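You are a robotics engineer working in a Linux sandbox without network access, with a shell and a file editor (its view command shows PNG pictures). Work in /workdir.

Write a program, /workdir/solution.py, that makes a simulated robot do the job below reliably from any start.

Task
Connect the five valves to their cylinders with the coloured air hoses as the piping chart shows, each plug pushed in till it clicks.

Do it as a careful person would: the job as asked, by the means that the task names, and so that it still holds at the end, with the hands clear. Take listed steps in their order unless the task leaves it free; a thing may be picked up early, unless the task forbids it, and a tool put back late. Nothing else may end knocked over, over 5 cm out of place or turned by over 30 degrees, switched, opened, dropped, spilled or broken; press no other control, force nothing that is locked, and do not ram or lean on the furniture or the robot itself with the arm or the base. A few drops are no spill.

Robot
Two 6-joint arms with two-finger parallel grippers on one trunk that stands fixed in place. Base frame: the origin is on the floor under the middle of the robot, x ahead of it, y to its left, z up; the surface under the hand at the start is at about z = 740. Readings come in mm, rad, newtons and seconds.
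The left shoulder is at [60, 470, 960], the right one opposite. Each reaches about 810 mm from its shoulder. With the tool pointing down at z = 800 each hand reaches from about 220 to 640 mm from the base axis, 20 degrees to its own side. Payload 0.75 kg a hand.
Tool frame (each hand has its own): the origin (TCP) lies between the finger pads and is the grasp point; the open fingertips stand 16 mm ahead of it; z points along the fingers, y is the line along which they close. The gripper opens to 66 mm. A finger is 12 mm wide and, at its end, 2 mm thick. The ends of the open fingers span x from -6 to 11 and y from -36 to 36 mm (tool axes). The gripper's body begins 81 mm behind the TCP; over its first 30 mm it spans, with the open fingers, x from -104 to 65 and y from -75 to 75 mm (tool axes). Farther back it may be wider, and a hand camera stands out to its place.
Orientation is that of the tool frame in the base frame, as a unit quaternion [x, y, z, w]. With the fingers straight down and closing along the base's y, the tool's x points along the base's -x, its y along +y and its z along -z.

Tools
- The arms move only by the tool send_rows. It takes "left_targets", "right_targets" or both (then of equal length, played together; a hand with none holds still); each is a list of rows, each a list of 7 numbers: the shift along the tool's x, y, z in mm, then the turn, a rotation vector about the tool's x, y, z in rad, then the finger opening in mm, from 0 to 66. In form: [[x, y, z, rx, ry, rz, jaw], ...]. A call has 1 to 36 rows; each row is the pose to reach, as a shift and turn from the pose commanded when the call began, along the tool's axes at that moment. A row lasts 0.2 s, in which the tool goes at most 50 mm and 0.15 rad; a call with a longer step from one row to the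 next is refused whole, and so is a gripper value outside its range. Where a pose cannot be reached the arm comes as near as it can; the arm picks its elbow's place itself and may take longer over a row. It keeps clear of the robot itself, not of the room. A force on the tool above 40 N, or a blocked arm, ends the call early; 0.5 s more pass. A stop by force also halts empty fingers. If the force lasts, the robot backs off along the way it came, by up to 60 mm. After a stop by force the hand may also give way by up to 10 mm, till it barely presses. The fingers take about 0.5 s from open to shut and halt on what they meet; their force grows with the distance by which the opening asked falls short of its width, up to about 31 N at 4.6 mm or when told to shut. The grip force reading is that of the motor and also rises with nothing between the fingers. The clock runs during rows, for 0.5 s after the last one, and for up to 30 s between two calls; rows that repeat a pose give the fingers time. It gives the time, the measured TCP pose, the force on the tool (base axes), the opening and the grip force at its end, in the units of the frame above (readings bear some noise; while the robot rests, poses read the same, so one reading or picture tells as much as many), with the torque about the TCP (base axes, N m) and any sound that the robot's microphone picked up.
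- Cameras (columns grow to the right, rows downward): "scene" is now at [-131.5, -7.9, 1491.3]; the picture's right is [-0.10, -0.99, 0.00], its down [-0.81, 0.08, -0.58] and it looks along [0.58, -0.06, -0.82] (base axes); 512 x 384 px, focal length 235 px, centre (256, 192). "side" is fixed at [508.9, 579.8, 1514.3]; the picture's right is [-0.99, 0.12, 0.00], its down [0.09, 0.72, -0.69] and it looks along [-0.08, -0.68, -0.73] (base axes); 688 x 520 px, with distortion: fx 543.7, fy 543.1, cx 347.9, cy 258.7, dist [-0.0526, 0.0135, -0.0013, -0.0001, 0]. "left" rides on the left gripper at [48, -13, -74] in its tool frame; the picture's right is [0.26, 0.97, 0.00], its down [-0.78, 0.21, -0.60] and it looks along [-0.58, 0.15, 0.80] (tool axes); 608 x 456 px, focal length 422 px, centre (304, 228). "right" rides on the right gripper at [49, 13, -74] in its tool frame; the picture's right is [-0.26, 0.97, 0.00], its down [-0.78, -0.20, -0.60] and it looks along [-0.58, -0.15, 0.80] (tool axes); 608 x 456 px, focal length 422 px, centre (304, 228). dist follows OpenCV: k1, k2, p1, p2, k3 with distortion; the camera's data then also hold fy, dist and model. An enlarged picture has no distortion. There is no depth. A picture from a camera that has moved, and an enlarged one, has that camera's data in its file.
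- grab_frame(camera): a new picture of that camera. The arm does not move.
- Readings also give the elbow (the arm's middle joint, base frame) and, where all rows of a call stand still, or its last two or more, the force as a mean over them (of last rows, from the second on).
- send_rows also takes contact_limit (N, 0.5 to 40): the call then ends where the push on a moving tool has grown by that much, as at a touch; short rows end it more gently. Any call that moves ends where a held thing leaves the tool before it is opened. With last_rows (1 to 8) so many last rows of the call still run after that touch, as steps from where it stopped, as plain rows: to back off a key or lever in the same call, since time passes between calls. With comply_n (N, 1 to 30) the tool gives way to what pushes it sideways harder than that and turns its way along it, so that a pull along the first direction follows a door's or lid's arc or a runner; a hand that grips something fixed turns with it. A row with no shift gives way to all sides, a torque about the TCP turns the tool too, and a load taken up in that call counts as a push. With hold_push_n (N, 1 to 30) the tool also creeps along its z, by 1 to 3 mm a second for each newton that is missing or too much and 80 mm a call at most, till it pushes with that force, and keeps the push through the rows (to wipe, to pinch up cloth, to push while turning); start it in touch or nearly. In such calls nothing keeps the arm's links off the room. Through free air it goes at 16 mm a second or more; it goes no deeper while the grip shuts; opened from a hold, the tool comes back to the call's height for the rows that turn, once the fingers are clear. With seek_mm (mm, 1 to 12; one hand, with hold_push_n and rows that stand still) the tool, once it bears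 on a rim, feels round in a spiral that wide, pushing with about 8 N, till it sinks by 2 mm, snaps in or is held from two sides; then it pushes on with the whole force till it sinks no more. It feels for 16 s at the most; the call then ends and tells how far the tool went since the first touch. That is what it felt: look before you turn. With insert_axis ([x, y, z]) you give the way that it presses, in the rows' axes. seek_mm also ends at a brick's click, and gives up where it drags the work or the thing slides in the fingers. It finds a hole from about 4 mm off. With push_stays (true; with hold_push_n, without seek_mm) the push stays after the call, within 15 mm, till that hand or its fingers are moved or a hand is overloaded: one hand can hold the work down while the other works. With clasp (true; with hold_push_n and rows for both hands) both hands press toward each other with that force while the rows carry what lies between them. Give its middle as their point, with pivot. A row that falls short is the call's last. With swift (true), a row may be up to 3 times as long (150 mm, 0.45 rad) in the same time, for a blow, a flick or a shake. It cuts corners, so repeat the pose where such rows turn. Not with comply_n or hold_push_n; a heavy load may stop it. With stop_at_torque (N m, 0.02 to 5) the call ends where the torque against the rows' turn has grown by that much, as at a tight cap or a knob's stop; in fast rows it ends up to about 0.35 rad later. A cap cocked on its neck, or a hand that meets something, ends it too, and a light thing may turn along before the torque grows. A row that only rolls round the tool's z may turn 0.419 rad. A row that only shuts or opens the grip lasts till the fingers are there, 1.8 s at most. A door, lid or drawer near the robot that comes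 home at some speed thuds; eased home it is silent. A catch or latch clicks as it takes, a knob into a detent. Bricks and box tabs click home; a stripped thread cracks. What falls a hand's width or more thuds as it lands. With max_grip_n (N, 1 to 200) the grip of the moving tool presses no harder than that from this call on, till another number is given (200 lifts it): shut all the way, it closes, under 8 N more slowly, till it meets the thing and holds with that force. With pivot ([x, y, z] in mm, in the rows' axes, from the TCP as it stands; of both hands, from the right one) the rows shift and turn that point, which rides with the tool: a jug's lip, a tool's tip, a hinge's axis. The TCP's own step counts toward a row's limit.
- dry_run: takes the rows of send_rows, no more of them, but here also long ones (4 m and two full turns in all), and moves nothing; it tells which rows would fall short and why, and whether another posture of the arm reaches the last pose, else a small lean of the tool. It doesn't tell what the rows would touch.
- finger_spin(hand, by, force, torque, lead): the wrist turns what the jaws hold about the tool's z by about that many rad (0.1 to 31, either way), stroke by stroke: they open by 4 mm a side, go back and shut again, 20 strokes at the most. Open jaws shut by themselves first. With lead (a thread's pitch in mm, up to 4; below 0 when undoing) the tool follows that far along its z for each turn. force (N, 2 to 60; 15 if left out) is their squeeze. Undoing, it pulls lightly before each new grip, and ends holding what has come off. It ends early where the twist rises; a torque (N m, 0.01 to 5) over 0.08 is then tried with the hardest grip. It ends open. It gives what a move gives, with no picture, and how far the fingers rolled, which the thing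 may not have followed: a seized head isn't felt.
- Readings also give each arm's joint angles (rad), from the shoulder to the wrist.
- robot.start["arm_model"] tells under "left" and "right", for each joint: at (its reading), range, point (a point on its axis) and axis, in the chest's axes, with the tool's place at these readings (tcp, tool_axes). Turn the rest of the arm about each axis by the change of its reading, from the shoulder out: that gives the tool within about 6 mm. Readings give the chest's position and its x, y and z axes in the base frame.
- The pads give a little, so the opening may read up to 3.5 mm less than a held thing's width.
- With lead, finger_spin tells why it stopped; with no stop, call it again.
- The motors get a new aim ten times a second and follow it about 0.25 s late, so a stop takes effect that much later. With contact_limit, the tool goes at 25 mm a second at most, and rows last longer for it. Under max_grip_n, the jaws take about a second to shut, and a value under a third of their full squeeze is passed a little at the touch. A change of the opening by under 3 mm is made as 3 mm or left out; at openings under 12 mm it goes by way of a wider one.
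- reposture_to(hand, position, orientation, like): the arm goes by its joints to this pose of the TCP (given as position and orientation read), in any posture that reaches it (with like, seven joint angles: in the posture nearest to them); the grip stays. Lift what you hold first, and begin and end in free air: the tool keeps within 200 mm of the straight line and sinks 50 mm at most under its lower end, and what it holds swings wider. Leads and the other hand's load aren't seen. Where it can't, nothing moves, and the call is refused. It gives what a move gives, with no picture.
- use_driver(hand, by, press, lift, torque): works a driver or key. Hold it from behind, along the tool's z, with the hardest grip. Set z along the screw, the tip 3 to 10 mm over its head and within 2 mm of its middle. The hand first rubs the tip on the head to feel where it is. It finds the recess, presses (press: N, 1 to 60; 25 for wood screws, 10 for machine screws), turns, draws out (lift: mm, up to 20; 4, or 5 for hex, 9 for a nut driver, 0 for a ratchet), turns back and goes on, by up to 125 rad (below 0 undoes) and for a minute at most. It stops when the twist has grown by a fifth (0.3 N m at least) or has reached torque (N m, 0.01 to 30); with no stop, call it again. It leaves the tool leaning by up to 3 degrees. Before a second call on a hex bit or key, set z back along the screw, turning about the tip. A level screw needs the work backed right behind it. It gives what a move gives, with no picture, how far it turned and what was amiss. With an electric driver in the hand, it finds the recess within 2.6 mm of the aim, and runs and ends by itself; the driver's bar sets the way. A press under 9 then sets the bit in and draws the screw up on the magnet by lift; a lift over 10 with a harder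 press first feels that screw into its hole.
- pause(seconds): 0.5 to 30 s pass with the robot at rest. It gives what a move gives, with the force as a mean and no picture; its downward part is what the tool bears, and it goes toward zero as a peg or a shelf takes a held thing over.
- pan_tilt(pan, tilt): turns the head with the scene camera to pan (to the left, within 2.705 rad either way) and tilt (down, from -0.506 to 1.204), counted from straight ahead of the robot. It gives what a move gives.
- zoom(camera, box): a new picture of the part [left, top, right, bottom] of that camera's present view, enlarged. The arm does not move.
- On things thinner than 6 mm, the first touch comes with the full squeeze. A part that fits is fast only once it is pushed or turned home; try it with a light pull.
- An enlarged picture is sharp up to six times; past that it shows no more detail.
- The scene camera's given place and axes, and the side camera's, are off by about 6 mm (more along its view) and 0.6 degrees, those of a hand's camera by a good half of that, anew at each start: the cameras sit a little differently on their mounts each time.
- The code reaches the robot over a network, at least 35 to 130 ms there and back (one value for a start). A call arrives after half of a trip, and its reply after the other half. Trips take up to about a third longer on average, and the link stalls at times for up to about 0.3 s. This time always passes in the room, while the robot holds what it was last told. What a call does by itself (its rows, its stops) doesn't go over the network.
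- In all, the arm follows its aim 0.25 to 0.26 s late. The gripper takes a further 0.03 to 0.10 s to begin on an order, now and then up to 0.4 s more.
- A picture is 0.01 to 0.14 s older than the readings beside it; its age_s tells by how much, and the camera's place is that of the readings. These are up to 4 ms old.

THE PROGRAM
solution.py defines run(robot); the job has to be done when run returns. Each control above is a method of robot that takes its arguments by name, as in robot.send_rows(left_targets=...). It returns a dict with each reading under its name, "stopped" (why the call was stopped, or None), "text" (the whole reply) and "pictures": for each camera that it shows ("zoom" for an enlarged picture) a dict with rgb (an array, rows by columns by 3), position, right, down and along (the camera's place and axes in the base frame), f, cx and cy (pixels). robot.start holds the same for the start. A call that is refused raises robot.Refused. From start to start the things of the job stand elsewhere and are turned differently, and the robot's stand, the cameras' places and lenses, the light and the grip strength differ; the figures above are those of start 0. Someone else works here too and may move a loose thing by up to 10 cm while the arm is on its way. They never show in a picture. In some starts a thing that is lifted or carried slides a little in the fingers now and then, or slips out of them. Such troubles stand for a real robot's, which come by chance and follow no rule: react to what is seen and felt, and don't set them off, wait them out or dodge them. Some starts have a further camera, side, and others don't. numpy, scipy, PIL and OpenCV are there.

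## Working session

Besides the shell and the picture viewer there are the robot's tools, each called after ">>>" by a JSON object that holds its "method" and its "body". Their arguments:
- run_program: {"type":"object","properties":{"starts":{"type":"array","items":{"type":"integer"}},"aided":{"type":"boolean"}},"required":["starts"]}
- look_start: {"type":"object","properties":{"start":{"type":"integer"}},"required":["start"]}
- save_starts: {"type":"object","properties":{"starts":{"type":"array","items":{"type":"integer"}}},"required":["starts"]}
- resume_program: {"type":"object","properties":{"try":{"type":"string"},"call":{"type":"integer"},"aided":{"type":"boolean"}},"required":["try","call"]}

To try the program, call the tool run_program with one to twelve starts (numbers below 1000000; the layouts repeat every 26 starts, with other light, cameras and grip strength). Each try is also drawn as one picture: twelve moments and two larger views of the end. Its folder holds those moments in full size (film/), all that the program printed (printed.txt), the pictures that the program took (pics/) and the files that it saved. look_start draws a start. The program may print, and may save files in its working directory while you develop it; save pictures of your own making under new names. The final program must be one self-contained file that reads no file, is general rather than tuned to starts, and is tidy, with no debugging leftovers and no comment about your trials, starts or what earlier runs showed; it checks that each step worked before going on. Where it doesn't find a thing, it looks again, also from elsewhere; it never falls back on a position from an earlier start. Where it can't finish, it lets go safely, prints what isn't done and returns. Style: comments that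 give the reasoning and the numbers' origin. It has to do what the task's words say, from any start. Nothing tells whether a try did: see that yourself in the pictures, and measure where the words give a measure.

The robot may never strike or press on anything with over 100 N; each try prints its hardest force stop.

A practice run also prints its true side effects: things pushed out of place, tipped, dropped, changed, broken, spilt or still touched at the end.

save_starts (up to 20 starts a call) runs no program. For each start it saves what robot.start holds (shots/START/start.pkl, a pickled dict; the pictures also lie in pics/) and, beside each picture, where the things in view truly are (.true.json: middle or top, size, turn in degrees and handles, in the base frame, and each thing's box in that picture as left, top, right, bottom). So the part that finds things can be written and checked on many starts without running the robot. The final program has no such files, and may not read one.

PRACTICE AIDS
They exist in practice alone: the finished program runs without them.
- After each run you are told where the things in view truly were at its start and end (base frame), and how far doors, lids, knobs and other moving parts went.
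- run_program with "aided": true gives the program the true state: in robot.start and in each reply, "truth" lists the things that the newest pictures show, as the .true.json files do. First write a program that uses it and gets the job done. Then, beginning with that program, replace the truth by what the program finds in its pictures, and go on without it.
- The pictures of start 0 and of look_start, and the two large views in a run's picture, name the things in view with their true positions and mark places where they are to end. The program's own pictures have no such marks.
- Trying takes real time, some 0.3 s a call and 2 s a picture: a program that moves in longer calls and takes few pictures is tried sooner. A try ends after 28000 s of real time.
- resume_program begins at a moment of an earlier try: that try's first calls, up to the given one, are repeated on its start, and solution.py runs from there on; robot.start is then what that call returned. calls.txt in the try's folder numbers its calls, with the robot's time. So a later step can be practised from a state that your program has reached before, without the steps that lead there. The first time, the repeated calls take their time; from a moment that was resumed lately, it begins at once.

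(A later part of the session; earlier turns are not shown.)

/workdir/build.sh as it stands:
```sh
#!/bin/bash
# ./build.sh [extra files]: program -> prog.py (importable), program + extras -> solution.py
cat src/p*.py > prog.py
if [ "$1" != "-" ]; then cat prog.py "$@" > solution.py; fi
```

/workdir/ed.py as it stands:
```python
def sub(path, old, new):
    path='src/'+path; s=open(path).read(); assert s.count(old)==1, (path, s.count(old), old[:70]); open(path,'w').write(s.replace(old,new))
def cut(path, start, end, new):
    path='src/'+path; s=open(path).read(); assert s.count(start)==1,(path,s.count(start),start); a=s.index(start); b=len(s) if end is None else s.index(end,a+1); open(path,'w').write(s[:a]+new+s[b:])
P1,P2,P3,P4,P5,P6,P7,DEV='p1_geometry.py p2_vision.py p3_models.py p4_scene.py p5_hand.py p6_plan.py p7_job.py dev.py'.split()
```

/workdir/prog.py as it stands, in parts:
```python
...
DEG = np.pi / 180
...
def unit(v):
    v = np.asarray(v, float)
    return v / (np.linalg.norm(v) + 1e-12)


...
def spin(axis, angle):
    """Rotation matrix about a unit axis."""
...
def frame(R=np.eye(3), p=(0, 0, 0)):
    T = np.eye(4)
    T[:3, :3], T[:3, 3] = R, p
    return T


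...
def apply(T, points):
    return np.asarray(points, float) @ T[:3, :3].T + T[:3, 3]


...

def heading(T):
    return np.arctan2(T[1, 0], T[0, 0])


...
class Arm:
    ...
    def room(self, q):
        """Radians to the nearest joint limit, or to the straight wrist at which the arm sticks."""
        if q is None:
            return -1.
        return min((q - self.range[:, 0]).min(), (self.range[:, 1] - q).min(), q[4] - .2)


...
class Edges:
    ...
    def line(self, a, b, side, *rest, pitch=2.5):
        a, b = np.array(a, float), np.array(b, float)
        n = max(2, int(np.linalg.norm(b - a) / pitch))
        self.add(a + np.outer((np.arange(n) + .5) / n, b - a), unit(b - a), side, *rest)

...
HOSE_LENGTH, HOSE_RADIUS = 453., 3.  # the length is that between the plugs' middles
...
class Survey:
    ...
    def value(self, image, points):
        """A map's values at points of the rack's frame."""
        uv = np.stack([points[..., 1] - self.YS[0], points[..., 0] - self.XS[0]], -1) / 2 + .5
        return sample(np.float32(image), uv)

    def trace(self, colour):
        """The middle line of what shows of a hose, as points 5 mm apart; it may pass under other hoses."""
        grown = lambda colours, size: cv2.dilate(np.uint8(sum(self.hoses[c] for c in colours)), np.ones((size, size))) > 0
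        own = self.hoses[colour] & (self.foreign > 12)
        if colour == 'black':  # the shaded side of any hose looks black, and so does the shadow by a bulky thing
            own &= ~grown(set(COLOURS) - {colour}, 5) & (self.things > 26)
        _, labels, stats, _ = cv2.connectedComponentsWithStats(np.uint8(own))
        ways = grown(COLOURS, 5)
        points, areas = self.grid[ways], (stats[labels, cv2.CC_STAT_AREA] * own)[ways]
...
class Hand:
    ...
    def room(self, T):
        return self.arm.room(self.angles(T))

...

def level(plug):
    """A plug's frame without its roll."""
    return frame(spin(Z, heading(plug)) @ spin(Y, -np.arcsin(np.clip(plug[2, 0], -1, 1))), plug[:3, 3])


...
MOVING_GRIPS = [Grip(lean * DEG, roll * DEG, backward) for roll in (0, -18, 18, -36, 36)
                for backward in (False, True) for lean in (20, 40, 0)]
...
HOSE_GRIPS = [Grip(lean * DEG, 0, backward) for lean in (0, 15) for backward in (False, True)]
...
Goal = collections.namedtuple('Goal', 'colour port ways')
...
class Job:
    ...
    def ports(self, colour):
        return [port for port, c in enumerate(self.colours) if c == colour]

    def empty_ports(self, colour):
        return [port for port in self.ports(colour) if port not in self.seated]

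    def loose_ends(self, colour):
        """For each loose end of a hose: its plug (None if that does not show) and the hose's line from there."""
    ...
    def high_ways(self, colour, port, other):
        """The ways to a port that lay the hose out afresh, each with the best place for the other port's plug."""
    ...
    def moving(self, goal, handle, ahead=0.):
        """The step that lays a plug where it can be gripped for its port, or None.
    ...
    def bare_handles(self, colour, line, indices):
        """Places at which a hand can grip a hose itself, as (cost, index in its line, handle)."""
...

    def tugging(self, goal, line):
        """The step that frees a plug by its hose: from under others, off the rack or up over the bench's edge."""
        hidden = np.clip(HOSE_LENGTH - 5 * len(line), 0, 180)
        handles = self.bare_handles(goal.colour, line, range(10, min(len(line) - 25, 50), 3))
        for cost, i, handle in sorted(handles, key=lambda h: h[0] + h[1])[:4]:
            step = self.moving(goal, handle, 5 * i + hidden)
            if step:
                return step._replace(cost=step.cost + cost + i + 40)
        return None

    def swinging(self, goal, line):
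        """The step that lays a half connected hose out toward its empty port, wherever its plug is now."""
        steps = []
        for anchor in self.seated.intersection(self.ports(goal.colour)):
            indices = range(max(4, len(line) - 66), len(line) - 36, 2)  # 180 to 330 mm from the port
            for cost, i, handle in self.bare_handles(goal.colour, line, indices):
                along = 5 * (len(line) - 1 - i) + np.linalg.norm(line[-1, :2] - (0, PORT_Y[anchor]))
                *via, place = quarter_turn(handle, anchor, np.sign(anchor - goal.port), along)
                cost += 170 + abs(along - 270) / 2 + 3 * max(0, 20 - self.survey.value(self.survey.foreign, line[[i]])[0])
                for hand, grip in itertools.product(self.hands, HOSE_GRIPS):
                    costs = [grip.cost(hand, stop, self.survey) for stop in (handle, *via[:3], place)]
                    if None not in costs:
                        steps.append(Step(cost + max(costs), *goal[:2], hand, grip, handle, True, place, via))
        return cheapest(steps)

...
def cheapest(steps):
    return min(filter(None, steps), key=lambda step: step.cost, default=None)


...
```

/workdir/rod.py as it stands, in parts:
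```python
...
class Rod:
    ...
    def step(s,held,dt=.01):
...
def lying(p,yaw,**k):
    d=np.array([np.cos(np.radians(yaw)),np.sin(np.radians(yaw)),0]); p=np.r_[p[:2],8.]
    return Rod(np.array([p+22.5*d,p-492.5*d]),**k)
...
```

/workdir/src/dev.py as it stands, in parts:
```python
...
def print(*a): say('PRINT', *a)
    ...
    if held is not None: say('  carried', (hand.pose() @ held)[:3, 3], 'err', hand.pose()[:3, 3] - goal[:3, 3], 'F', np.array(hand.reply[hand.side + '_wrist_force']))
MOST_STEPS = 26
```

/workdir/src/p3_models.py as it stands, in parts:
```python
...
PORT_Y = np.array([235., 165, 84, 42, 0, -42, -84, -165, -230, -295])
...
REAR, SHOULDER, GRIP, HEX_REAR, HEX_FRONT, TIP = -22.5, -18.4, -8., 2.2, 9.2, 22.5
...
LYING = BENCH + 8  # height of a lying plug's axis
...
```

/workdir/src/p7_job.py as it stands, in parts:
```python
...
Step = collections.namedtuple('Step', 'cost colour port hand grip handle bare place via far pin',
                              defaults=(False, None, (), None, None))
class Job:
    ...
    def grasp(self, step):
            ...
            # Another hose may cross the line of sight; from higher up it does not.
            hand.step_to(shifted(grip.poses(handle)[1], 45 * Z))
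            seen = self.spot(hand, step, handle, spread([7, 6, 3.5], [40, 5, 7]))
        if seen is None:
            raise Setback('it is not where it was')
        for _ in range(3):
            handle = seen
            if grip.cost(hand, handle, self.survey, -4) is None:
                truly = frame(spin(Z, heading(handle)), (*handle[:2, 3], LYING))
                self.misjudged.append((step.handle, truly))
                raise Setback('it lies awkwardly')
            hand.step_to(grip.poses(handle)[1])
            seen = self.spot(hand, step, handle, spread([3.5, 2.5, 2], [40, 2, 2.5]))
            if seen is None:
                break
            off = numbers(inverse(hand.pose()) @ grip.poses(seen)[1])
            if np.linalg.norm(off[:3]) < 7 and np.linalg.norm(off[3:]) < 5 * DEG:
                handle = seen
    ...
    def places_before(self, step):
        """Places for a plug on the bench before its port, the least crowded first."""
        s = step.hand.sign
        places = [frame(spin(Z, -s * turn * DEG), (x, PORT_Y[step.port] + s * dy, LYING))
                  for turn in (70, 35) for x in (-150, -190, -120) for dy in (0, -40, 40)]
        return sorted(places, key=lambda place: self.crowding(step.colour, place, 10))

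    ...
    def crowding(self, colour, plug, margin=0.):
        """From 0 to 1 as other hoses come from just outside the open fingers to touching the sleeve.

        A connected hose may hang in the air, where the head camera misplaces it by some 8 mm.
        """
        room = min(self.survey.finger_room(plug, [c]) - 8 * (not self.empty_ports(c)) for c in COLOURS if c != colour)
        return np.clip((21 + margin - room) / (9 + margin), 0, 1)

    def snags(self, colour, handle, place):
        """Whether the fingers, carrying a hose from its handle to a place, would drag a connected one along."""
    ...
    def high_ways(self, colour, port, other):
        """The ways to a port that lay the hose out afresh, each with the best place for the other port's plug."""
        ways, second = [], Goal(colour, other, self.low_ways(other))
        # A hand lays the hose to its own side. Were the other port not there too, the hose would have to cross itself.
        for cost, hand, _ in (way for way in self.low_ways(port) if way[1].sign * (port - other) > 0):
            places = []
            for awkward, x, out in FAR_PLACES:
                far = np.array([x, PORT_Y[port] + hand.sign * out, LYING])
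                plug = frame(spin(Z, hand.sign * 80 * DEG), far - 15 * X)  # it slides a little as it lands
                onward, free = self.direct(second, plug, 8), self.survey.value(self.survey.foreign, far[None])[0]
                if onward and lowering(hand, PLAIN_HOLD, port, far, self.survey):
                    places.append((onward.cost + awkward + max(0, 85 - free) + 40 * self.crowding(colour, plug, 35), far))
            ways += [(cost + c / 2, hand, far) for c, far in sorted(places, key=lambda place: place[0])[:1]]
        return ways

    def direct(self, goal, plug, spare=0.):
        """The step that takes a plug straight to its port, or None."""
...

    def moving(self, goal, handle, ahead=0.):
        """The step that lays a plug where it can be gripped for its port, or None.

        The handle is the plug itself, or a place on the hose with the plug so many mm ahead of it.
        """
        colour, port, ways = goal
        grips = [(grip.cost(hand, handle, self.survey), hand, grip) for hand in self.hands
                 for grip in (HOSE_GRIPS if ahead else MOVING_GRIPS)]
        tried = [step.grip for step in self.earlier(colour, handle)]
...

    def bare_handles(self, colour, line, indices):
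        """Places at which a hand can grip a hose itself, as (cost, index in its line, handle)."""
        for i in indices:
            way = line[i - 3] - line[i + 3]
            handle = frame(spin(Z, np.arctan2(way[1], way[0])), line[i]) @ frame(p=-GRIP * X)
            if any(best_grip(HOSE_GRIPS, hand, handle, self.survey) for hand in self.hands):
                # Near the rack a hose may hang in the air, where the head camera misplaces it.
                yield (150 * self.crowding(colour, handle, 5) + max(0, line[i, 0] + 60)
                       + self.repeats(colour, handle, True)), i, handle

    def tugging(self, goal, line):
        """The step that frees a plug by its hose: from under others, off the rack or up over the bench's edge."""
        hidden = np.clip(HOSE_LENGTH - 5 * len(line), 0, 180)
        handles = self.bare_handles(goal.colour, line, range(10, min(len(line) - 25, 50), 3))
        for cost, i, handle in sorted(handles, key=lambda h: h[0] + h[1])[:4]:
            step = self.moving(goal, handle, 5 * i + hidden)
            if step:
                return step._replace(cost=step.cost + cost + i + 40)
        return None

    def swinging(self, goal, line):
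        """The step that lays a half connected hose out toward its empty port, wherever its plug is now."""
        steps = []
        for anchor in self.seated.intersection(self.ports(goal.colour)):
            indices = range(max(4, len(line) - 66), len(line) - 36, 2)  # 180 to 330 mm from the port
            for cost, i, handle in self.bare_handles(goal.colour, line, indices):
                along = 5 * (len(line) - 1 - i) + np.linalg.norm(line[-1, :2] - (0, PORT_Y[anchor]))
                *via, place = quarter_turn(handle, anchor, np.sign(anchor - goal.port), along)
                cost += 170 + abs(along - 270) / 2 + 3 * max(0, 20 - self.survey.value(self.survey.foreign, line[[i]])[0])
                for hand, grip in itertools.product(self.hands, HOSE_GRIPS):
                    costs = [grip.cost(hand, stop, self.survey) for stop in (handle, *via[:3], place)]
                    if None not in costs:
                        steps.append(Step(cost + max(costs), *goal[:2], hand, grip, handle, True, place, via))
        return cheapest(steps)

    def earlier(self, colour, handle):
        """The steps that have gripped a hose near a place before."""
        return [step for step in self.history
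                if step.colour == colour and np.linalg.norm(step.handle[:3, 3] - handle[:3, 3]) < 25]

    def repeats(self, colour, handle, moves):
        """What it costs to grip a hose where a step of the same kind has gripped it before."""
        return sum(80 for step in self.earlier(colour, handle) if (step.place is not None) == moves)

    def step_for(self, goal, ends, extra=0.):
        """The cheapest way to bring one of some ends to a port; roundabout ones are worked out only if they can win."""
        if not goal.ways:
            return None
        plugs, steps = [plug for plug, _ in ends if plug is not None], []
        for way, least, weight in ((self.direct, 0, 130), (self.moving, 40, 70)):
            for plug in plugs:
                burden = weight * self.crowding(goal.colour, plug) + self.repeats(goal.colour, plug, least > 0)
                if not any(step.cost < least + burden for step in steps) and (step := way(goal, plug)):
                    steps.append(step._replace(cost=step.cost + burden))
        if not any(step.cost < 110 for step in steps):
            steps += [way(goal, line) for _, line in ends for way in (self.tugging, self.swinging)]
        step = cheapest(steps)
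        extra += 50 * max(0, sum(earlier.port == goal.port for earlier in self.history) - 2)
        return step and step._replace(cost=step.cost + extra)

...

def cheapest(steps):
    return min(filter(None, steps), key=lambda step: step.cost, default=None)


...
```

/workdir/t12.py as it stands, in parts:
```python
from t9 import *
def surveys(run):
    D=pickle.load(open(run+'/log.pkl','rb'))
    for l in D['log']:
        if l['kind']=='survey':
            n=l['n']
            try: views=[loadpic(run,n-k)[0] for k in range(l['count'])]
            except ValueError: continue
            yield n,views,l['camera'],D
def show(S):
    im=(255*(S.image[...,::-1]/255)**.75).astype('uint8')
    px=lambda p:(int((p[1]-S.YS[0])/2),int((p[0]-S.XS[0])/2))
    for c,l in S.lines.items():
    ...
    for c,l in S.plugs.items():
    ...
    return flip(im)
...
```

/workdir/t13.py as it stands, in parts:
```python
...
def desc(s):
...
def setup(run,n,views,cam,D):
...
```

```bash
cd /workdir; python3 - <<'E'
from ed import *
cut(P7,'    def tugging(','    def swinging(','''    def tugging(self, goal, line):
        """The step that frees a plug by its hose: from under others, off the rack or up over the bench's edge.

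        A loose hose that runs straight is stiff enough to be slid on from anywhere along it.
        """
        hidden = np.clip(HOSE_LENGTH - 5 * len(line), 0, 180)
        straight = len(self.empty_ports(goal.colour)) == 2 and np.linalg.norm(line[0] - line[-1]) > .9 * HOSE_LENGTH
        indices = range(10, len(line) - 12 if straight else min(len(line) - 25, 50), 3)
        handles, best = sorted(self.bare_handles(goal.colour, line, indices), key=lambda h: h[0] + h[1]), None
        for cost, i, handle in handles[:12 if straight else 4]:
            if (best is None or best.cost > 300) and (step := self.moving(goal, handle, 5 * i + hidden)):
                best = cheapest([best, step._replace(cost=step.cost + cost + i + 40)])
        return best

''')
E
./build.sh -; python3 t13.py runs/034_start109 469 513 681; python3 t13.py runs/032_start57 467 
```

```text
      yellow LANE 2 [(130, 'r')] | yellow LANE 2 right cost 286 [ -84. -242.] -88 lean 15 roll 0  BARE -> [-115. -202.] -88
      yellow VALVE C [(112, 'l')] | yellow VALVE C left cost 214 [-84. 155.] 83 lean 0 roll 0   -> [-141.  195.] 58
      green VALVE E [(3, 'r')] | green VALVE E right cost 133 [-132. -227.] -72 lean 40 roll 0   far [-150. -424.]
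      green LANE 4 [] | None
469 green VALVE E right cost 267 [-132. -227.] -72 lean 40 roll 0   far [-150. -424.] 9.8s
      yellow LANE 2 [(130, 'r')] | yellow LANE 2 right cost 286 [ -84. -242.] -88 lean 15 roll 0  BARE -> [-115. -202.] -88
      yellow VALVE C [(112, 'l')] | yellow VALVE C left cost 213 [-84. 155.] 84 lean 0 roll 0   -> [-141.  195.] 59
      green VALVE E [(3, 'r')] | green VALVE E right cost 133 [-132. -227.] -72 lean 40 roll 0   far [-150. -424.]
      green LANE 4 [] | None
513 green VALVE E right cost 267 [-132. -227.] -72 lean 40 roll 0   far [-150. -424.] 9.5s
      green VALVE E [(3, 'r')] | green VALVE E right cost 133 [-132. -227.] -72 lean 40 roll 0   far [-150. -424.]
      green LANE 4 [] | None
681 green VALVE E right cost 267 [-132. -227.] -72 lean 40 roll 0   far [-150. -424.] 3.6s
      yellow LANE 2 [(138, 'r')] | yellow LANE 2 right cost 255 [ -86. -296.] -82 lean 20 roll 0   -> [-115. -336.] -82
      yellow VALVE C [(102, 'l')] | yellow VALVE C right cost 194 [-78. 157.] 85 lean 40 roll 0   -> [-141.  157.] 35
      green VALVE E [(3, 'r')] | green VALVE E right cost 133 [-130. -228.] -76 lean 40 roll 0   far [-150. -424.]
      green LANE 4 [] | None
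467 green VALVE E right cost 262 [-130. -228.] -76 lean 40 roll 0   far [-150. -424.] 9.7s
```

```bash
cd /workdir; cat > t52.py <<'E'
from t13 import *
run,N,colour,port=sys.argv[1],int(sys.argv[2]),sys.argv[3],int(sys.argv[4])
for n,views,cam,D in surveys(run):
    if n==N: j=setup(run,n,views,cam,D);break
other=[p for p in j.ports(colour) if p!=port][0]
goal=Goal(colour,port,j.high_ways(colour,port,other))
print(j.survey.over)
for plug,line in j.loose_ends(colour):
    print('end',line[0].round(),len(line),np.linalg.norm(line[0]-line[-1]))
    if line[0,1]>0: continue
    for cost,i,handle in j.bare_handles(colour,line,range(10,len(line)-8,3)):
        s=j.moving(goal,handle,5*i+np.clip(HOSE_LENGTH-5*len(line),0,180))
        print(round(cost),i,handle[:2,3].round(),desc(s))
E
python3 t52.py runs/034_start109 469 green 6; python3 t52.py runs/034_start109 203 green 6
```

```text
{'red': set(), 'blue': set(), 'yellow': {'blue', 'red', 'black'}, 'green': {'blue', 'red', 'black'}, 'black': {'blue'}}
end [-122.  212.  -31.] 93 446.6064438392718
end [-146. -233.  -31.] 93 446.6064438392718
150 10 [-140. -198.] green VALVE E right cost 348 [-140. -198.] -92 lean 0 roll 0  BARE -> [-141. -238.] -92
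150 13 [-139. -183.] green VALVE E right cost 348 [-139. -183.] -92 lean 0 roll 0  BARE -> [-141. -223.] -92
150 16 [-139. -168.] green VALVE E right cost 49 [-139. -168.] -94 lean 0 roll 0  BARE -> [-115. -208.] -94
150 19 [-138. -153.] green VALVE E right cost 348 [-138. -153.] -99 lean 0 roll 0  BARE -> [-141. -193.] -99
150 22 [-135. -138.] green VALVE E right cost 348 [-135. -138.] -99 lean 0 roll 0  BARE -> [-141. -178.] -99
150 25 [-133. -124.] green VALVE E right cost 348 [-133. -124.] -95 lean 0 roll 0  BARE -> [-141. -164.] -95
150 28 [-131. -109.] green VALVE E right cost 348 [-131. -109.] -94 lean 0 roll 0  BARE -> [-141. -149.] -94
150 31 [-130.  -94.] green VALVE E right cost 103 [-130.  -94.] -91 lean 0 roll 0  BARE -> [-141.  -54.] -91
150 34 [-131.  -79.] green VALVE E right cost 87 [-131.  -79.] -89 lean 0 roll 0  BARE -> [-115.  -39.] -89
56 37 [-131.  -64.] green VALVE E right cost 76 [-131.  -64.] -87 lean 0 roll 0  BARE -> [-115.  -24.] -87
0 40 [-131.  -49.] green VALVE E right cost 96 [-131.  -49.] -83 lean 0 roll 0  BARE -> [-115.   -9.] -108
46 43 [-134.  -34.] green VALVE E right cost 353 [-134.  -34.] -82 lean 0 roll 0  BARE -> [-115. -114.] -82
150 46 [-135.  -19.] green VALVE E right cost 98 [-135.  -19.] -84 lean 0 roll 0  BARE -> [-141.  -59.] -84
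150 49 [-137.   -4.] green VALVE E right cost 99 [-137.   -4.] -84 lean 0 roll 0  BARE -> [-115.  -44.] -84
150 52 [-141.   11.] green VALVE E right cost 50 [-141.   11.] -99 lean 0 roll 0  BARE -> [-193.   11.] -99
150 55 [-136.   24.] green VALVE E right cost 50 [-136.   24.] -105 lean 0 roll 0  BARE -> [-193.   24.] -105
47 58 [-131.   39.] green VALVE E left cost 58 [-131.   39.] -88 lean 15 roll 0  BARE -> [-219.  -41.] -88
0 61 [-133.   54.] green VALVE E left cost 97 [-133.   54.] -79 lean 15 roll 0  BARE -> [-167.   14.] -79
30 64 [-137.   68.] green VALVE E right cost 61 [-137.   68.] -84 lean 0 roll 0  BARE -> [-219.  -52.] -84
150 67 [-138.   83.] green VALVE E left cost 48 [-138.   83.] -91 lean 15 roll 0  BARE -> [-141.   43.] -91
150 70 [-138.   98.] green VALVE E right cost 70 [-138.   98.] -97 lean 15 roll 0 back BARE -> [-219.  -62.] -97
37 73 [-136.  113.] green VALVE E left cost 53 [-136.  113.] -101 lean 0 roll 0  BARE -> [-141.  153.] -101
0 76 [-133.  128.] green VALVE E left cost 53 [-133.  128.] -102 lean 0 roll 0  BARE -> [-141.  168.] -102
0 79 [-130.  142.] green VALVE E left cost 53 [-130.  142.] -100 lean 0 roll 0  BARE -> [-141.  182.] -100
0 82 [-127.  157.] green VALVE E left cost 48 [-127.  157.] -95 lean 0 roll 0  BARE -> [-115.  117.] -95
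{'red': {'black'}, 'blue': set(), 'yellow': {'black'}, 'green': {'black'}, 'black': set()}
end [-119.  212.  -31.] 93 447.48555113315626
end [-148. -234.  -31.] 93 447.48555113315626
150 10 [-141. -199.] green VALVE E right cost 104 [-141. -199.] -90 lean 0 roll 0  BARE -> [-115. -159.] -90
150 13 [-141. -184.] green VALVE E right cost 102 [-141. -184.] -92 lean 0 roll 0  BARE -> [-115. -144.] -92
150 16 [-140. -169.] green VALVE E right cost 104 [-140. -169.] -96 lean 0 roll 0  BARE -> [-115. -129.] -96
150 19 [-139. -154.] green VALVE E right cost 104 [-139. -154.] -99 lean 0 roll 0  BARE -> [-115. -114.] -99
150 22 [-136. -139.] green VALVE E right cost 49 [-136. -139.] -99 lean 0 roll 0  BARE -> [-115. -179.] -99
150 25 [-134. -124.] green VALVE E right cost 52 [-134. -124.] -96 lean 0 roll 0  BARE -> [-115. -164.] -96
150 28 [-132. -110.] green VALVE E right cost 64 [-132. -110.] -94 lean 0 roll 0  BARE -> [-115. -150.] -94
150 31 [-130.  -95.] green VALVE E right cost 98 [-130.  -95.] -89 lean 0 roll 0  BARE -> [-115. -135.] -89
150 34 [-131.  -80.] green VALVE E right cost 98 [-131.  -80.] -86 lean 0 roll 0  BARE -> [-167.  -80.] -86
150 37 [-132.  -65.] green VALVE E right cost 95 [-132.  -65.] -88 lean 0 roll 0  BARE -> [-219. -145.] -88
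150 40 [-132.  -50.] green VALVE E right cost 100 [-132.  -50.] -87 lean 0 roll 0  BARE -> [-167.  -90.] -87
122 43 [-134.  -35.] green VALVE E right cost 68 [-134.  -35.] -85 lean 0 roll 0  BARE -> [-219. -195.] -85
136 46 [-135.  -20.] green VALVE E right cost 64 [-135.  -20.] -83 lean 0 roll 0  BARE -> [-193. -180.] -83
132 49 [-138.   -5.] green VALVE E right cost 64 [-138.   -5.] -88 lean 0 roll 0  BARE -> [-193. -165.] -88
143 52 [-138.   10.] green VALVE E right cost 48 [-138.   10.] -100 lean 0 roll 0  BARE -> [-141.  -30.] -100
150 55 [-134.   24.] green VALVE E right cost 48 [-134.   24.] -100 lean 0 roll 0  BARE -> [-141.  -16.] -100
150 58 [-131.   39.] green VALVE E right cost 64 [-131.   39.] -88 lean 0 roll 0  BARE -> [-193. -121.] -88
89 61 [-133.   54.] green VALVE E right cost 70 [-133.   54.] -80 lean 0 roll 0  BARE -> [-141.  -66.] -80
33 64 [-136.   69.] green VALVE E right cost 63 [-136.   69.] -85 lean 0 roll 0  BARE -> [-167.  -91.] -85
41 67 [-137.   84.] green VALVE E left cost 48 [-137.   84.] -93 lean 15 roll 0  BARE -> [-141.   44.] -93
108 70 [-136.   99.] green VALVE E left cost 48 [-136.   99.] -97 lean 0 roll 0  BARE -> [-141.   59.] -97
131 73 [-134.  113.] green VALVE E left cost 48 [-134.  113.] -100 lean 0 roll 0  BARE -> [-141.   73.] -100
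150 76 [-132.  128.] green VALVE E left cost 47 [-132.  128.] -101 lean 0 roll 0  BARE -> [-167.  128.] -101
124 79 [-129.  143.] green VALVE E left cost 48 [-129.  143.] -100 lean 0 roll 0  BARE -> [-167.  143.] -100
0 82 [-126.  158.] green VALVE E left cost 48 [-126.  158.] -94 lean 0 roll 0  BARE -> [-115.  118.] -94
```

```bash
cd /workdir; cp old/src_034/p7_job.py src/p7_job.py; grep -n "frame(spin(Z" src/p[2-7]*.py | cut -c1-170; grep -n "^GRIP\|^TIP\|^HOSE_LENGTH\|GRIP\b.*=" src/p3_models.py; python3 - <<'E'
from ed import *
cut(P7,'    def moving(','    def bare_handles(','''    def laying(self, goal, handle, options, bare=False):
        """The step that lays a handle where it leaves a plug easy to grip for its port, or None.

        The options are (cost, place for the handle, where the plug then lies).
        """
        colour, port, ways = goal
        tried = [step.grip for step in self.earlier(colour, handle)]
        grips = [(cost + 30 * tried.count(grip), hand, grip)
                 for hand in self.hands for grip in (HOSE_GRIPS if bare else MOVING_GRIPS)
                 if (cost := grip.cost(hand, handle, self.survey)) is not None]
        grips = sorted(grips, key=lambda choice: choice[0])[:8]
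        options = [(cost + 100 * self.crowding(colour, plug, 12) + 600 * self.snags(colour, handle, place), place, plug)
                   for cost, place, plug in options
                   if grips and abs(heading(plug)) < 115 * DEG and self.survey.room(plug[:3, 3], place[:3, 3]) > 60]
        easiest = min(way[0] for way in ways)
        for cost, place, plug in sorted(options, key=lambda option: option[0])[:120]:
            then = self.direct(goal, plug, 8)
            if then and then.cost < easiest + 40:
                for grip_cost, hand, grip in grips:
                    if grip.cost(hand, place, self.survey) is not None:
                        return Step(then.cost + 40 + cost / 2 + grip_cost, colour, port, hand, grip, handle, bare, place)
        return None

    def moving(self, goal, handle, ahead=0.):
        """The step that moves a plug by itself, or by a place on its hose that has the plug so many mm ahead."""
        # From a seated plug the hose runs straight for some 85 mm before it bends.
        anchors = [(-90, PORT_Y[port], LYING) for port in self.ports(goal.colour) if port in self.seated]
        reach, end = .88 * (HOSE_LENGTH - 85 - ahead), apply(handle, ahead * X)
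        least_way = min(35 + 20 * sum(step.port == goal.port for step in self.history), 100)
        line = self.survey.lines[goal.colour]
        tail = min(line[:13], line[:-14:-1], key=lambda piece: piece[0] @ handle[:3, 0])
        options, turns = [], range(-25, 26, 25) if ahead else range(-150, 151, 25)
        for x, dy, turn in itertools.product(range(-115, -221, -26), range(-240, 241, 40), turns):
            place = plug = lying((x, handle[1, 3] + dy), heading(handle) + turn * DEG)
            shift = place[:3, 3] - handle[:3, 3]
            onward = shift @ handle[:3, 0]
            if ahead:  # what is ahead of the fingers is pushed, or else trails after them
                way = unit(end + max(0, onward) * handle[:3, 0] - place[:3, 3])
                plug = lying(place[:3, 3] + ahead * way, bearing(way))
            if (np.linalg.norm(shift) > least_way
                    and all(.45 * reach < np.linalg.norm(place[:3, 3] - anchor) < reach for anchor in anchors)):
                # Turning is dear, since the hose springs most of the way back; and pushed, it buckles.
                pushed = max(0, -onward)
                cost = np.linalg.norm(shift) / 4 + abs(turn) + pushed / 4 + max(0, pushed - 80)
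                if pushed and not anchors:  # or else its other end slides on, and must stay on the bench
                    cost += 400 * (self.survey.room(tail[0] + pushed * unit(tail[0] - tail[-1])) < 25)
                options.append((cost, place, plug))
        return self.laying(goal, handle, options, ahead > 0)

    def sliding(self, goal, handle, line):
        """The step that slides a loose hose lengthwise by one plug, to free the other one at the start of `line`."""
        options = []
        for drawn in (-80, -60, -40, 40, 60, 80, 110, 140):
            along = drawn - hidden_length(line)
            i = int(np.clip(along / 5, 0, len(line) - 9))
            way = unit(line[i] - line[i + 8])
            plug = lying(line[i] - min(along, 0) * way, bearing(way))
            options.append((max(drawn / 4, -drawn / 2), handle @ frame(p=drawn * X), plug))
        step = self.laying(goal, handle, options)
        burden = 20 + 100 * self.crowding(goal.colour, handle) + self.repeats(goal.colour, handle, True)
        return step and step._replace(cost=step.cost + burden)

''')
sub(P7,'''            way = line[i - 3] - line[i + 3]
            handle = frame(spin(Z, np.arctan2(way[1], way[0])), line[i]) @ frame(p=-GRIP * X)
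''','''            handle = lying(line[i], bearing(line[i - 3] - line[i + 3])) @ frame(p=-GRIP * X)
''')
sub(P7,'''        hidden = np.clip(HOSE_LENGTH - 5 * len(line), 0, 180)
''','')
sub(P7,"step = self.moving(goal, handle, 5 * i + hidden)","step = self.moving(goal, handle, 5 * i + hidden_length(line))")
sub(P7,'''            steps += [way(goal, line) for _, line in ends for way in (self.tugging, self.swinging)]
''','''            steps += [way(goal, line) for _, line in ends for way in (self.tugging, self.swinging)]
            steps += [self.sliding(goal, plug, line) for (plug, _), (_, line) in itertools.permutations(ends, 2)
                      if plug is not None]
''')
sub(P7,'''def cheapest(steps):''','''def hidden_length(line):
    """How much of a hose is missing from its line, as when an end hangs over the bench's edge."""
    return np.clip(HOSE_LENGTH - 5 * len(line), 0, 180)


def cheapest(steps):''')
sub(P7,"3 * max(0, 20 - self.survey.value(self.survey.foreign, line[[i]])[0])","3 * max(0, 20 - self.survey.room(line[i]))")
sub(P7,"self.survey.value(self.survey.foreign, far[None])[0]","self.survey.room(far)")
sub(P7,"truly = frame(spin(Z, heading(handle)), (*handle[:2, 3], LYING))\n                self.misjudged.append((step.handle, truly))","self.misjudged.append((step.handle, lying(handle[:2, 3], heading(handle))))")
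sub(P7,"""[frame(spin(Z, -s * turn * DEG), (x, PORT_Y[step.port] + s * dy, LYING))
""","""[lying((x, PORT_Y[step.port] + s * dy), -s * turn * DEG)
""")
sub(P7,"plug = frame(spin(Z, hand.sign * 80 * DEG), far - 15 * X)","plug = lying(far - 15 * X, hand.sign * 80 * DEG)")
sub(P4,'''    def trace(self, colour):''','''    def room(self, *points):
        """How near the nearest of some places on the bench is to its edges or to a foreign thing."""
        return self.value(self.foreign, np.array(points)).min()

    def trace(self, colour):''')
sub(P1,'''def heading(T):
    return np.arctan2(T[1, 0], T[0, 0])
''','''def bearing(way):
    return np.arctan2(way[1], way[0])


def heading(T):
    return bearing(T[:3, 0])
''')
sub(P6,'''def level(plug):''','''def lying(place, yaw):
    """The frame of a plug that lies flat on the bench."""
    return frame(spin(Z, yaw), (place[0], place[1], LYING))


def level(plug):''')
E
./build.sh -;  python3 t13.py runs/034_start109 203 330 469 513 681; python3 t13.py runs/032_start57 467 
```

```text
src/p3_models.py:179:        plugs.append((score[i, k], frame(spin(Z, np.arctan2(way[1], way[0])), places[rows].mean(0) - GRIP * way)))
src/p3_models.py:237:    tries = [frame(spin(Z, yaw), across * Y) for yaw in np.arange(-30, 31, 3) * DEG for across in range(-24, 25)]
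src/p3_models.py:242:    T = T @ frame(spin(Z, heading(F)), F[:3, 3])
src/p4_scene.py:35:    rough = frame(spin(Z, yaw), (x, y, height))
src/p4_scene.py:220:                plug = plug @ frame(spin(Z, np.pi), 2 * GRIP * X)
src/p5_hand.py:128:            rolled = [frame(spin(Z, roll)) @ T for roll in np.arange(-8, 9, 1.6) * DEG * wide / 80]
src/p6_plan.py:54:    return frame(spin(Z, heading(plug)) @ spin(Y, -np.arcsin(np.clip(plug[2, 0], -1, 1))), plug[:3, 3])
src/p6_plan.py:212:    return frame(spin(Z, yaw * DEG) @ spin(Y, dip * DEG), (x, y, BENCH + height)) @ inverse(unrolled(held))
src/p6_plan.py:257:    place = lambda point, share: frame(spin(Z, heading(handle) + share * turn), mouth + point)
src/p7_job.py:139:                truly = frame(spin(Z, heading(handle)), (*handle[:2, 3], LYING))
src/p7_job.py:225:        places = [frame(spin(Z, -s * turn * DEG), (x, PORT_Y[step.port] + s * dy, LYING))
src/p7_job.py:448:                plug = frame(spin(Z, hand.sign * 80 * DEG), far - 15 * X)  # it slides a little as it lands
src/p7_job.py:485:            place = plug = frame(spin(Z, heading(handle) + turn * DEG), (x, handle[1, 3] + dy, LYING))
src/p7_job.py:490:                plug = frame(spin(Z, np.arctan2(way[1], way[0])), place[:3, 3] + ahead * way)
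src/p7_job.py:514:            handle = frame(spin(Z, np.arctan2(way[1], way[0])), line[i]) @ frame(p=-GRIP * X)
74:REAR, SHOULDER, GRIP, HEX_REAR, HEX_FRONT, TIP = -22.5, -18.4, -8., 2.2, 9.2, 22.5
77:HOSE_LENGTH, HOSE_RADIUS = 453., 3.  # the length is that between the plugs' middles
      red LANE 1 [] | None
      red VALVE A [(38, 'l')] | red VALVE A left cost 118 [-114.  121.] 90 lean 0 roll 0   -> [-167.  241.] 90
      blue VALVE B [(3, 'r')] | blue VALVE B right cost 3 [-193. -181.] -91 lean 40 roll 0   far [-150. -298.]
      blue LANE 3 [] | None
      yellow LANE 2 [(130, 'r')] | yellow LANE 2 right cost 213 [-82. 155.] 79 lean 40 roll 0   -> [-89. 116.] 79
      yellow VALVE C [(112, 'l')] | yellow VALVE C right cost 187 [-82. 155.] 79 lean 40 roll 0   -> [-167.  195.] 79
      green VALVE E [(3, 'r')] | green VALVE E left cost 73 [-125.  213.] 90 lean 0 roll 0   -> [-125.  173.] 90
      green LANE 4 [] | None
203 blue VALVE B right cost 199 [-193. -181.] -91 lean 40 roll 0   far [-150. -298.] 5.1s
      red LANE 1 [] | None
      red VALVE A [(38, 'l')] | red VALVE A left cost 116 [-114.  121.] 90 lean 0 roll 0   -> [-167.  241.] 90
      yellow LANE 2 [(130, 'r')] | yellow LANE 2 left cost 221 [-81. 155.] 76 lean 20 roll -18   -> [-67. 213.] 76
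      yellow VALVE C [(112, 'l')] | yellow VALVE C right cost 179 [-81. 155.] 76 lean 40 roll 0   -> [-167.  195.] 76
      green VALVE E [(3, 'r')] | green VALVE E left cost 73 [-125.  214.] 90 lean 0 roll 0   -> [-125.  174.] 90
      green LANE 4 [] | None
330 green VALVE E left cost 207 [-125.  214.] 90 lean 0 roll 0   -> [-125.  174.] 90 5.9s
      yellow LANE 2 [(130, 'r')] | yellow LANE 2 left cost 216 [-84. 155.] 83 lean 0 roll -18   -> [-76. 215.] 83
      yellow VALVE C [(112, 'l')] | yellow VALVE C left cost 214 [-84. 155.] 83 lean 0 roll 0   -> [-141.  195.] 58
      green VALVE E [(3, 'r')] | green VALVE E left cost 73 [-126.  214.] 88 lean 20 roll 0   -> [-128.  174.] 88
      green LANE 4 [] | None
469 green VALVE E left cost 207 [-126.  214.] 88 lean 20 roll 0   -> [-128.  174.] 88 4.2s
      yellow LANE 2 [(130, 'r')] | yellow LANE 2 left cost 215 [-84. 155.] 84 lean 0 roll -18   -> [-78. 215.] 84
      yellow VALVE C [(112, 'l')] | yellow VALVE C left cost 213 [-84. 155.] 84 lean 0 roll 0   -> [-141.  195.] 59
      green VALVE E [(3, 'r')] | green VALVE E left cost 73 [-126.  214.] 86 lean 20 roll 0   -> [-129.  174.] 86
      green LANE 4 [] | None
513 green VALVE E left cost 207 [-126.  214.] 86 lean 20 roll 0   -> [-129.  174.] 86 4.3s
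      green VALVE E [(3, 'r')] | green VALVE E right cost 133 [-132. -227.] -72 lean 40 roll 0   far [-150. -424.]
      green LANE 4 [] | None
681 green VALVE E right cost 267 [-132. -227.] -72 lean 40 roll 0   far [-150. -424.] 1.8s
      yellow LANE 2 [(138, 'r')] | yellow LANE 2 left cost 235 [-78. 157.] 85 lean 0 roll -18   -> [-73. 217.] 85
      yellow VALVE C [(102, 'l')] | yellow VALVE C right cost 194 [-78. 157.] 85 lean 40 roll 0   -> [-141.  157.] 35
      green VALVE E [(3, 'r')] | green VALVE E left cost 73 [-122.  213.] 93 lean 0 roll 0   -> [-120.  173.] 93
      green LANE 4 [] | None
467 green VALVE E left cost 202 [-122.  213.] 93 lean 0 roll 0   -> [-120.  173.] 93 5.2s
```

```bash
cd /workdir; python3 - <<'E'
from ed import *
sub(P7,"for drawn in (-80, -60, -40, 40, 60, 80, 110, 140):","for drawn in (-80, -55, 45, 70, 100, 140):")
sub(P7,"""                   for cost, place, plug in options
                   if grips and abs(heading(plug)) < 115 * DEG and self.survey.room(plug[:3, 3], place[:3, 3]) > 60]""",
"""                   for cost, place, plug in options if grips and place[0, 3] < -60
                   and abs(heading(plug)) < 115 * DEG and self.survey.room(plug[:3, 3], place[:3, 3]) > 60]""")
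sub(DEV,"MOST_STEPS = 26","MOST_STEPS = 40")
E
./build.sh src/dev.py; python3 t13.py runs/034_start109 330 | tail -1; python3 t13.py runs/030_start48 | cut -c1-150
```

```text
330 green VALVE E left cost 211 [-125.  214.] 90 lean 0 roll 0   -> [-125.  159.] 90 6.1s
7 yellow LANE 2 right cost 206 [-107. -280.] -94 lean 20 roll 0   -> [-167. -280.] -94 2.6s
31 yellow LANE 2 right cost 207 [-108. -280.] -95 lean 20 roll 0   -> [-167. -280.] -95 2.7s
99 black LIFT right cost 10 [-205.  -61.] -169 lean 0 roll 0 back BARE -> [-145. -137.] -102 SWING 4.1s
123 black LIFT right cost 2 [-208. -111.] -149 lean 0 roll 0 back BARE -> [-156. -148.] -102 SWING 4.7s
146 black LIFT right cost 12 [-197.  -86.] -159 lean 0 roll 0 back BARE -> [-143. -135.] -102 SWING 4.8s
170 black LIFT right cost 7 [-206.  -87.] -158 lean 0 roll 0 back BARE -> [-150. -142.] -102 SWING 4.8s
194 black LIFT right cost 4 [-211.  -90.] -158 lean 0 roll 0 back BARE -> [-153. -145.] -102 SWING 4.8s
261 green LANE 4 right cost -196 [-168. -414.] -73 lean 40 roll 0    3.2s
303 black LIFT right cost 22 [-215.  -91.] -158 lean 0 roll 0 back BARE -> [-156. -148.] -102 SWING 4.6s
322 black LIFT right cost 60 [-205.  -87.] -158 lean 0 roll 0 back BARE -> [-150. -142.] -102 SWING 6.2s
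343 black LIFT right cost 62 [-206.  -88.] -158 lean 0 roll 0 back BARE -> [-150. -142.] -102 SWING 3.9s
394 red LANE 1 left cost -183 [-168.  407.] 70 lean 40 roll 12    2.4s
455 black LIFT right cost 45 [-215.  -90.] -161 lean 0 roll 0 back BARE -> [-155. -147.] -102 SWING 2.3s
561 yellow VALVE C right cost -200 [-138. -183.] -84 lean 40 roll 0    0.3s
604 black LIFT right cost 38 [-214.  -87.] -158 lean 0 roll 0 back BARE -> [-154. -146.] -102 SWING 0.3s
655 blue LANE 3 right cost -114 [-267. -260.] -94 lean 20 roll -36   -> [-193. -260.] -94 0.4s
676 blue LANE 3 right cost -189 [-198. -265.] -76 lean 40 roll 0    0.2s
717 black LIFT right cost -2 [-224.  -88.] -161 lean 0 roll 0 back BARE -> [-161. -153.] -102 SWING 0.2s
734 black LIFT right cost -2 [-224.  -88.] -162 lean 0 roll 0 back BARE -> [-160. -152.] -102 SWING 0.2s
751 black LIFT right cost -1 [-224.  -84.] -164 lean 0 roll 0 back BARE -> [-160. -152.] -102 SWING 0.2s
775 black LIFT right cost -10 [-226. -128.] -156 lean 0 roll 0 back BARE -> [-171. -163.] -102 SWING 0.2s
799 black LIFT right cost -194 [-159. -350.] -76 lean 40 roll 0    0.0s
887 None 0.0s
```

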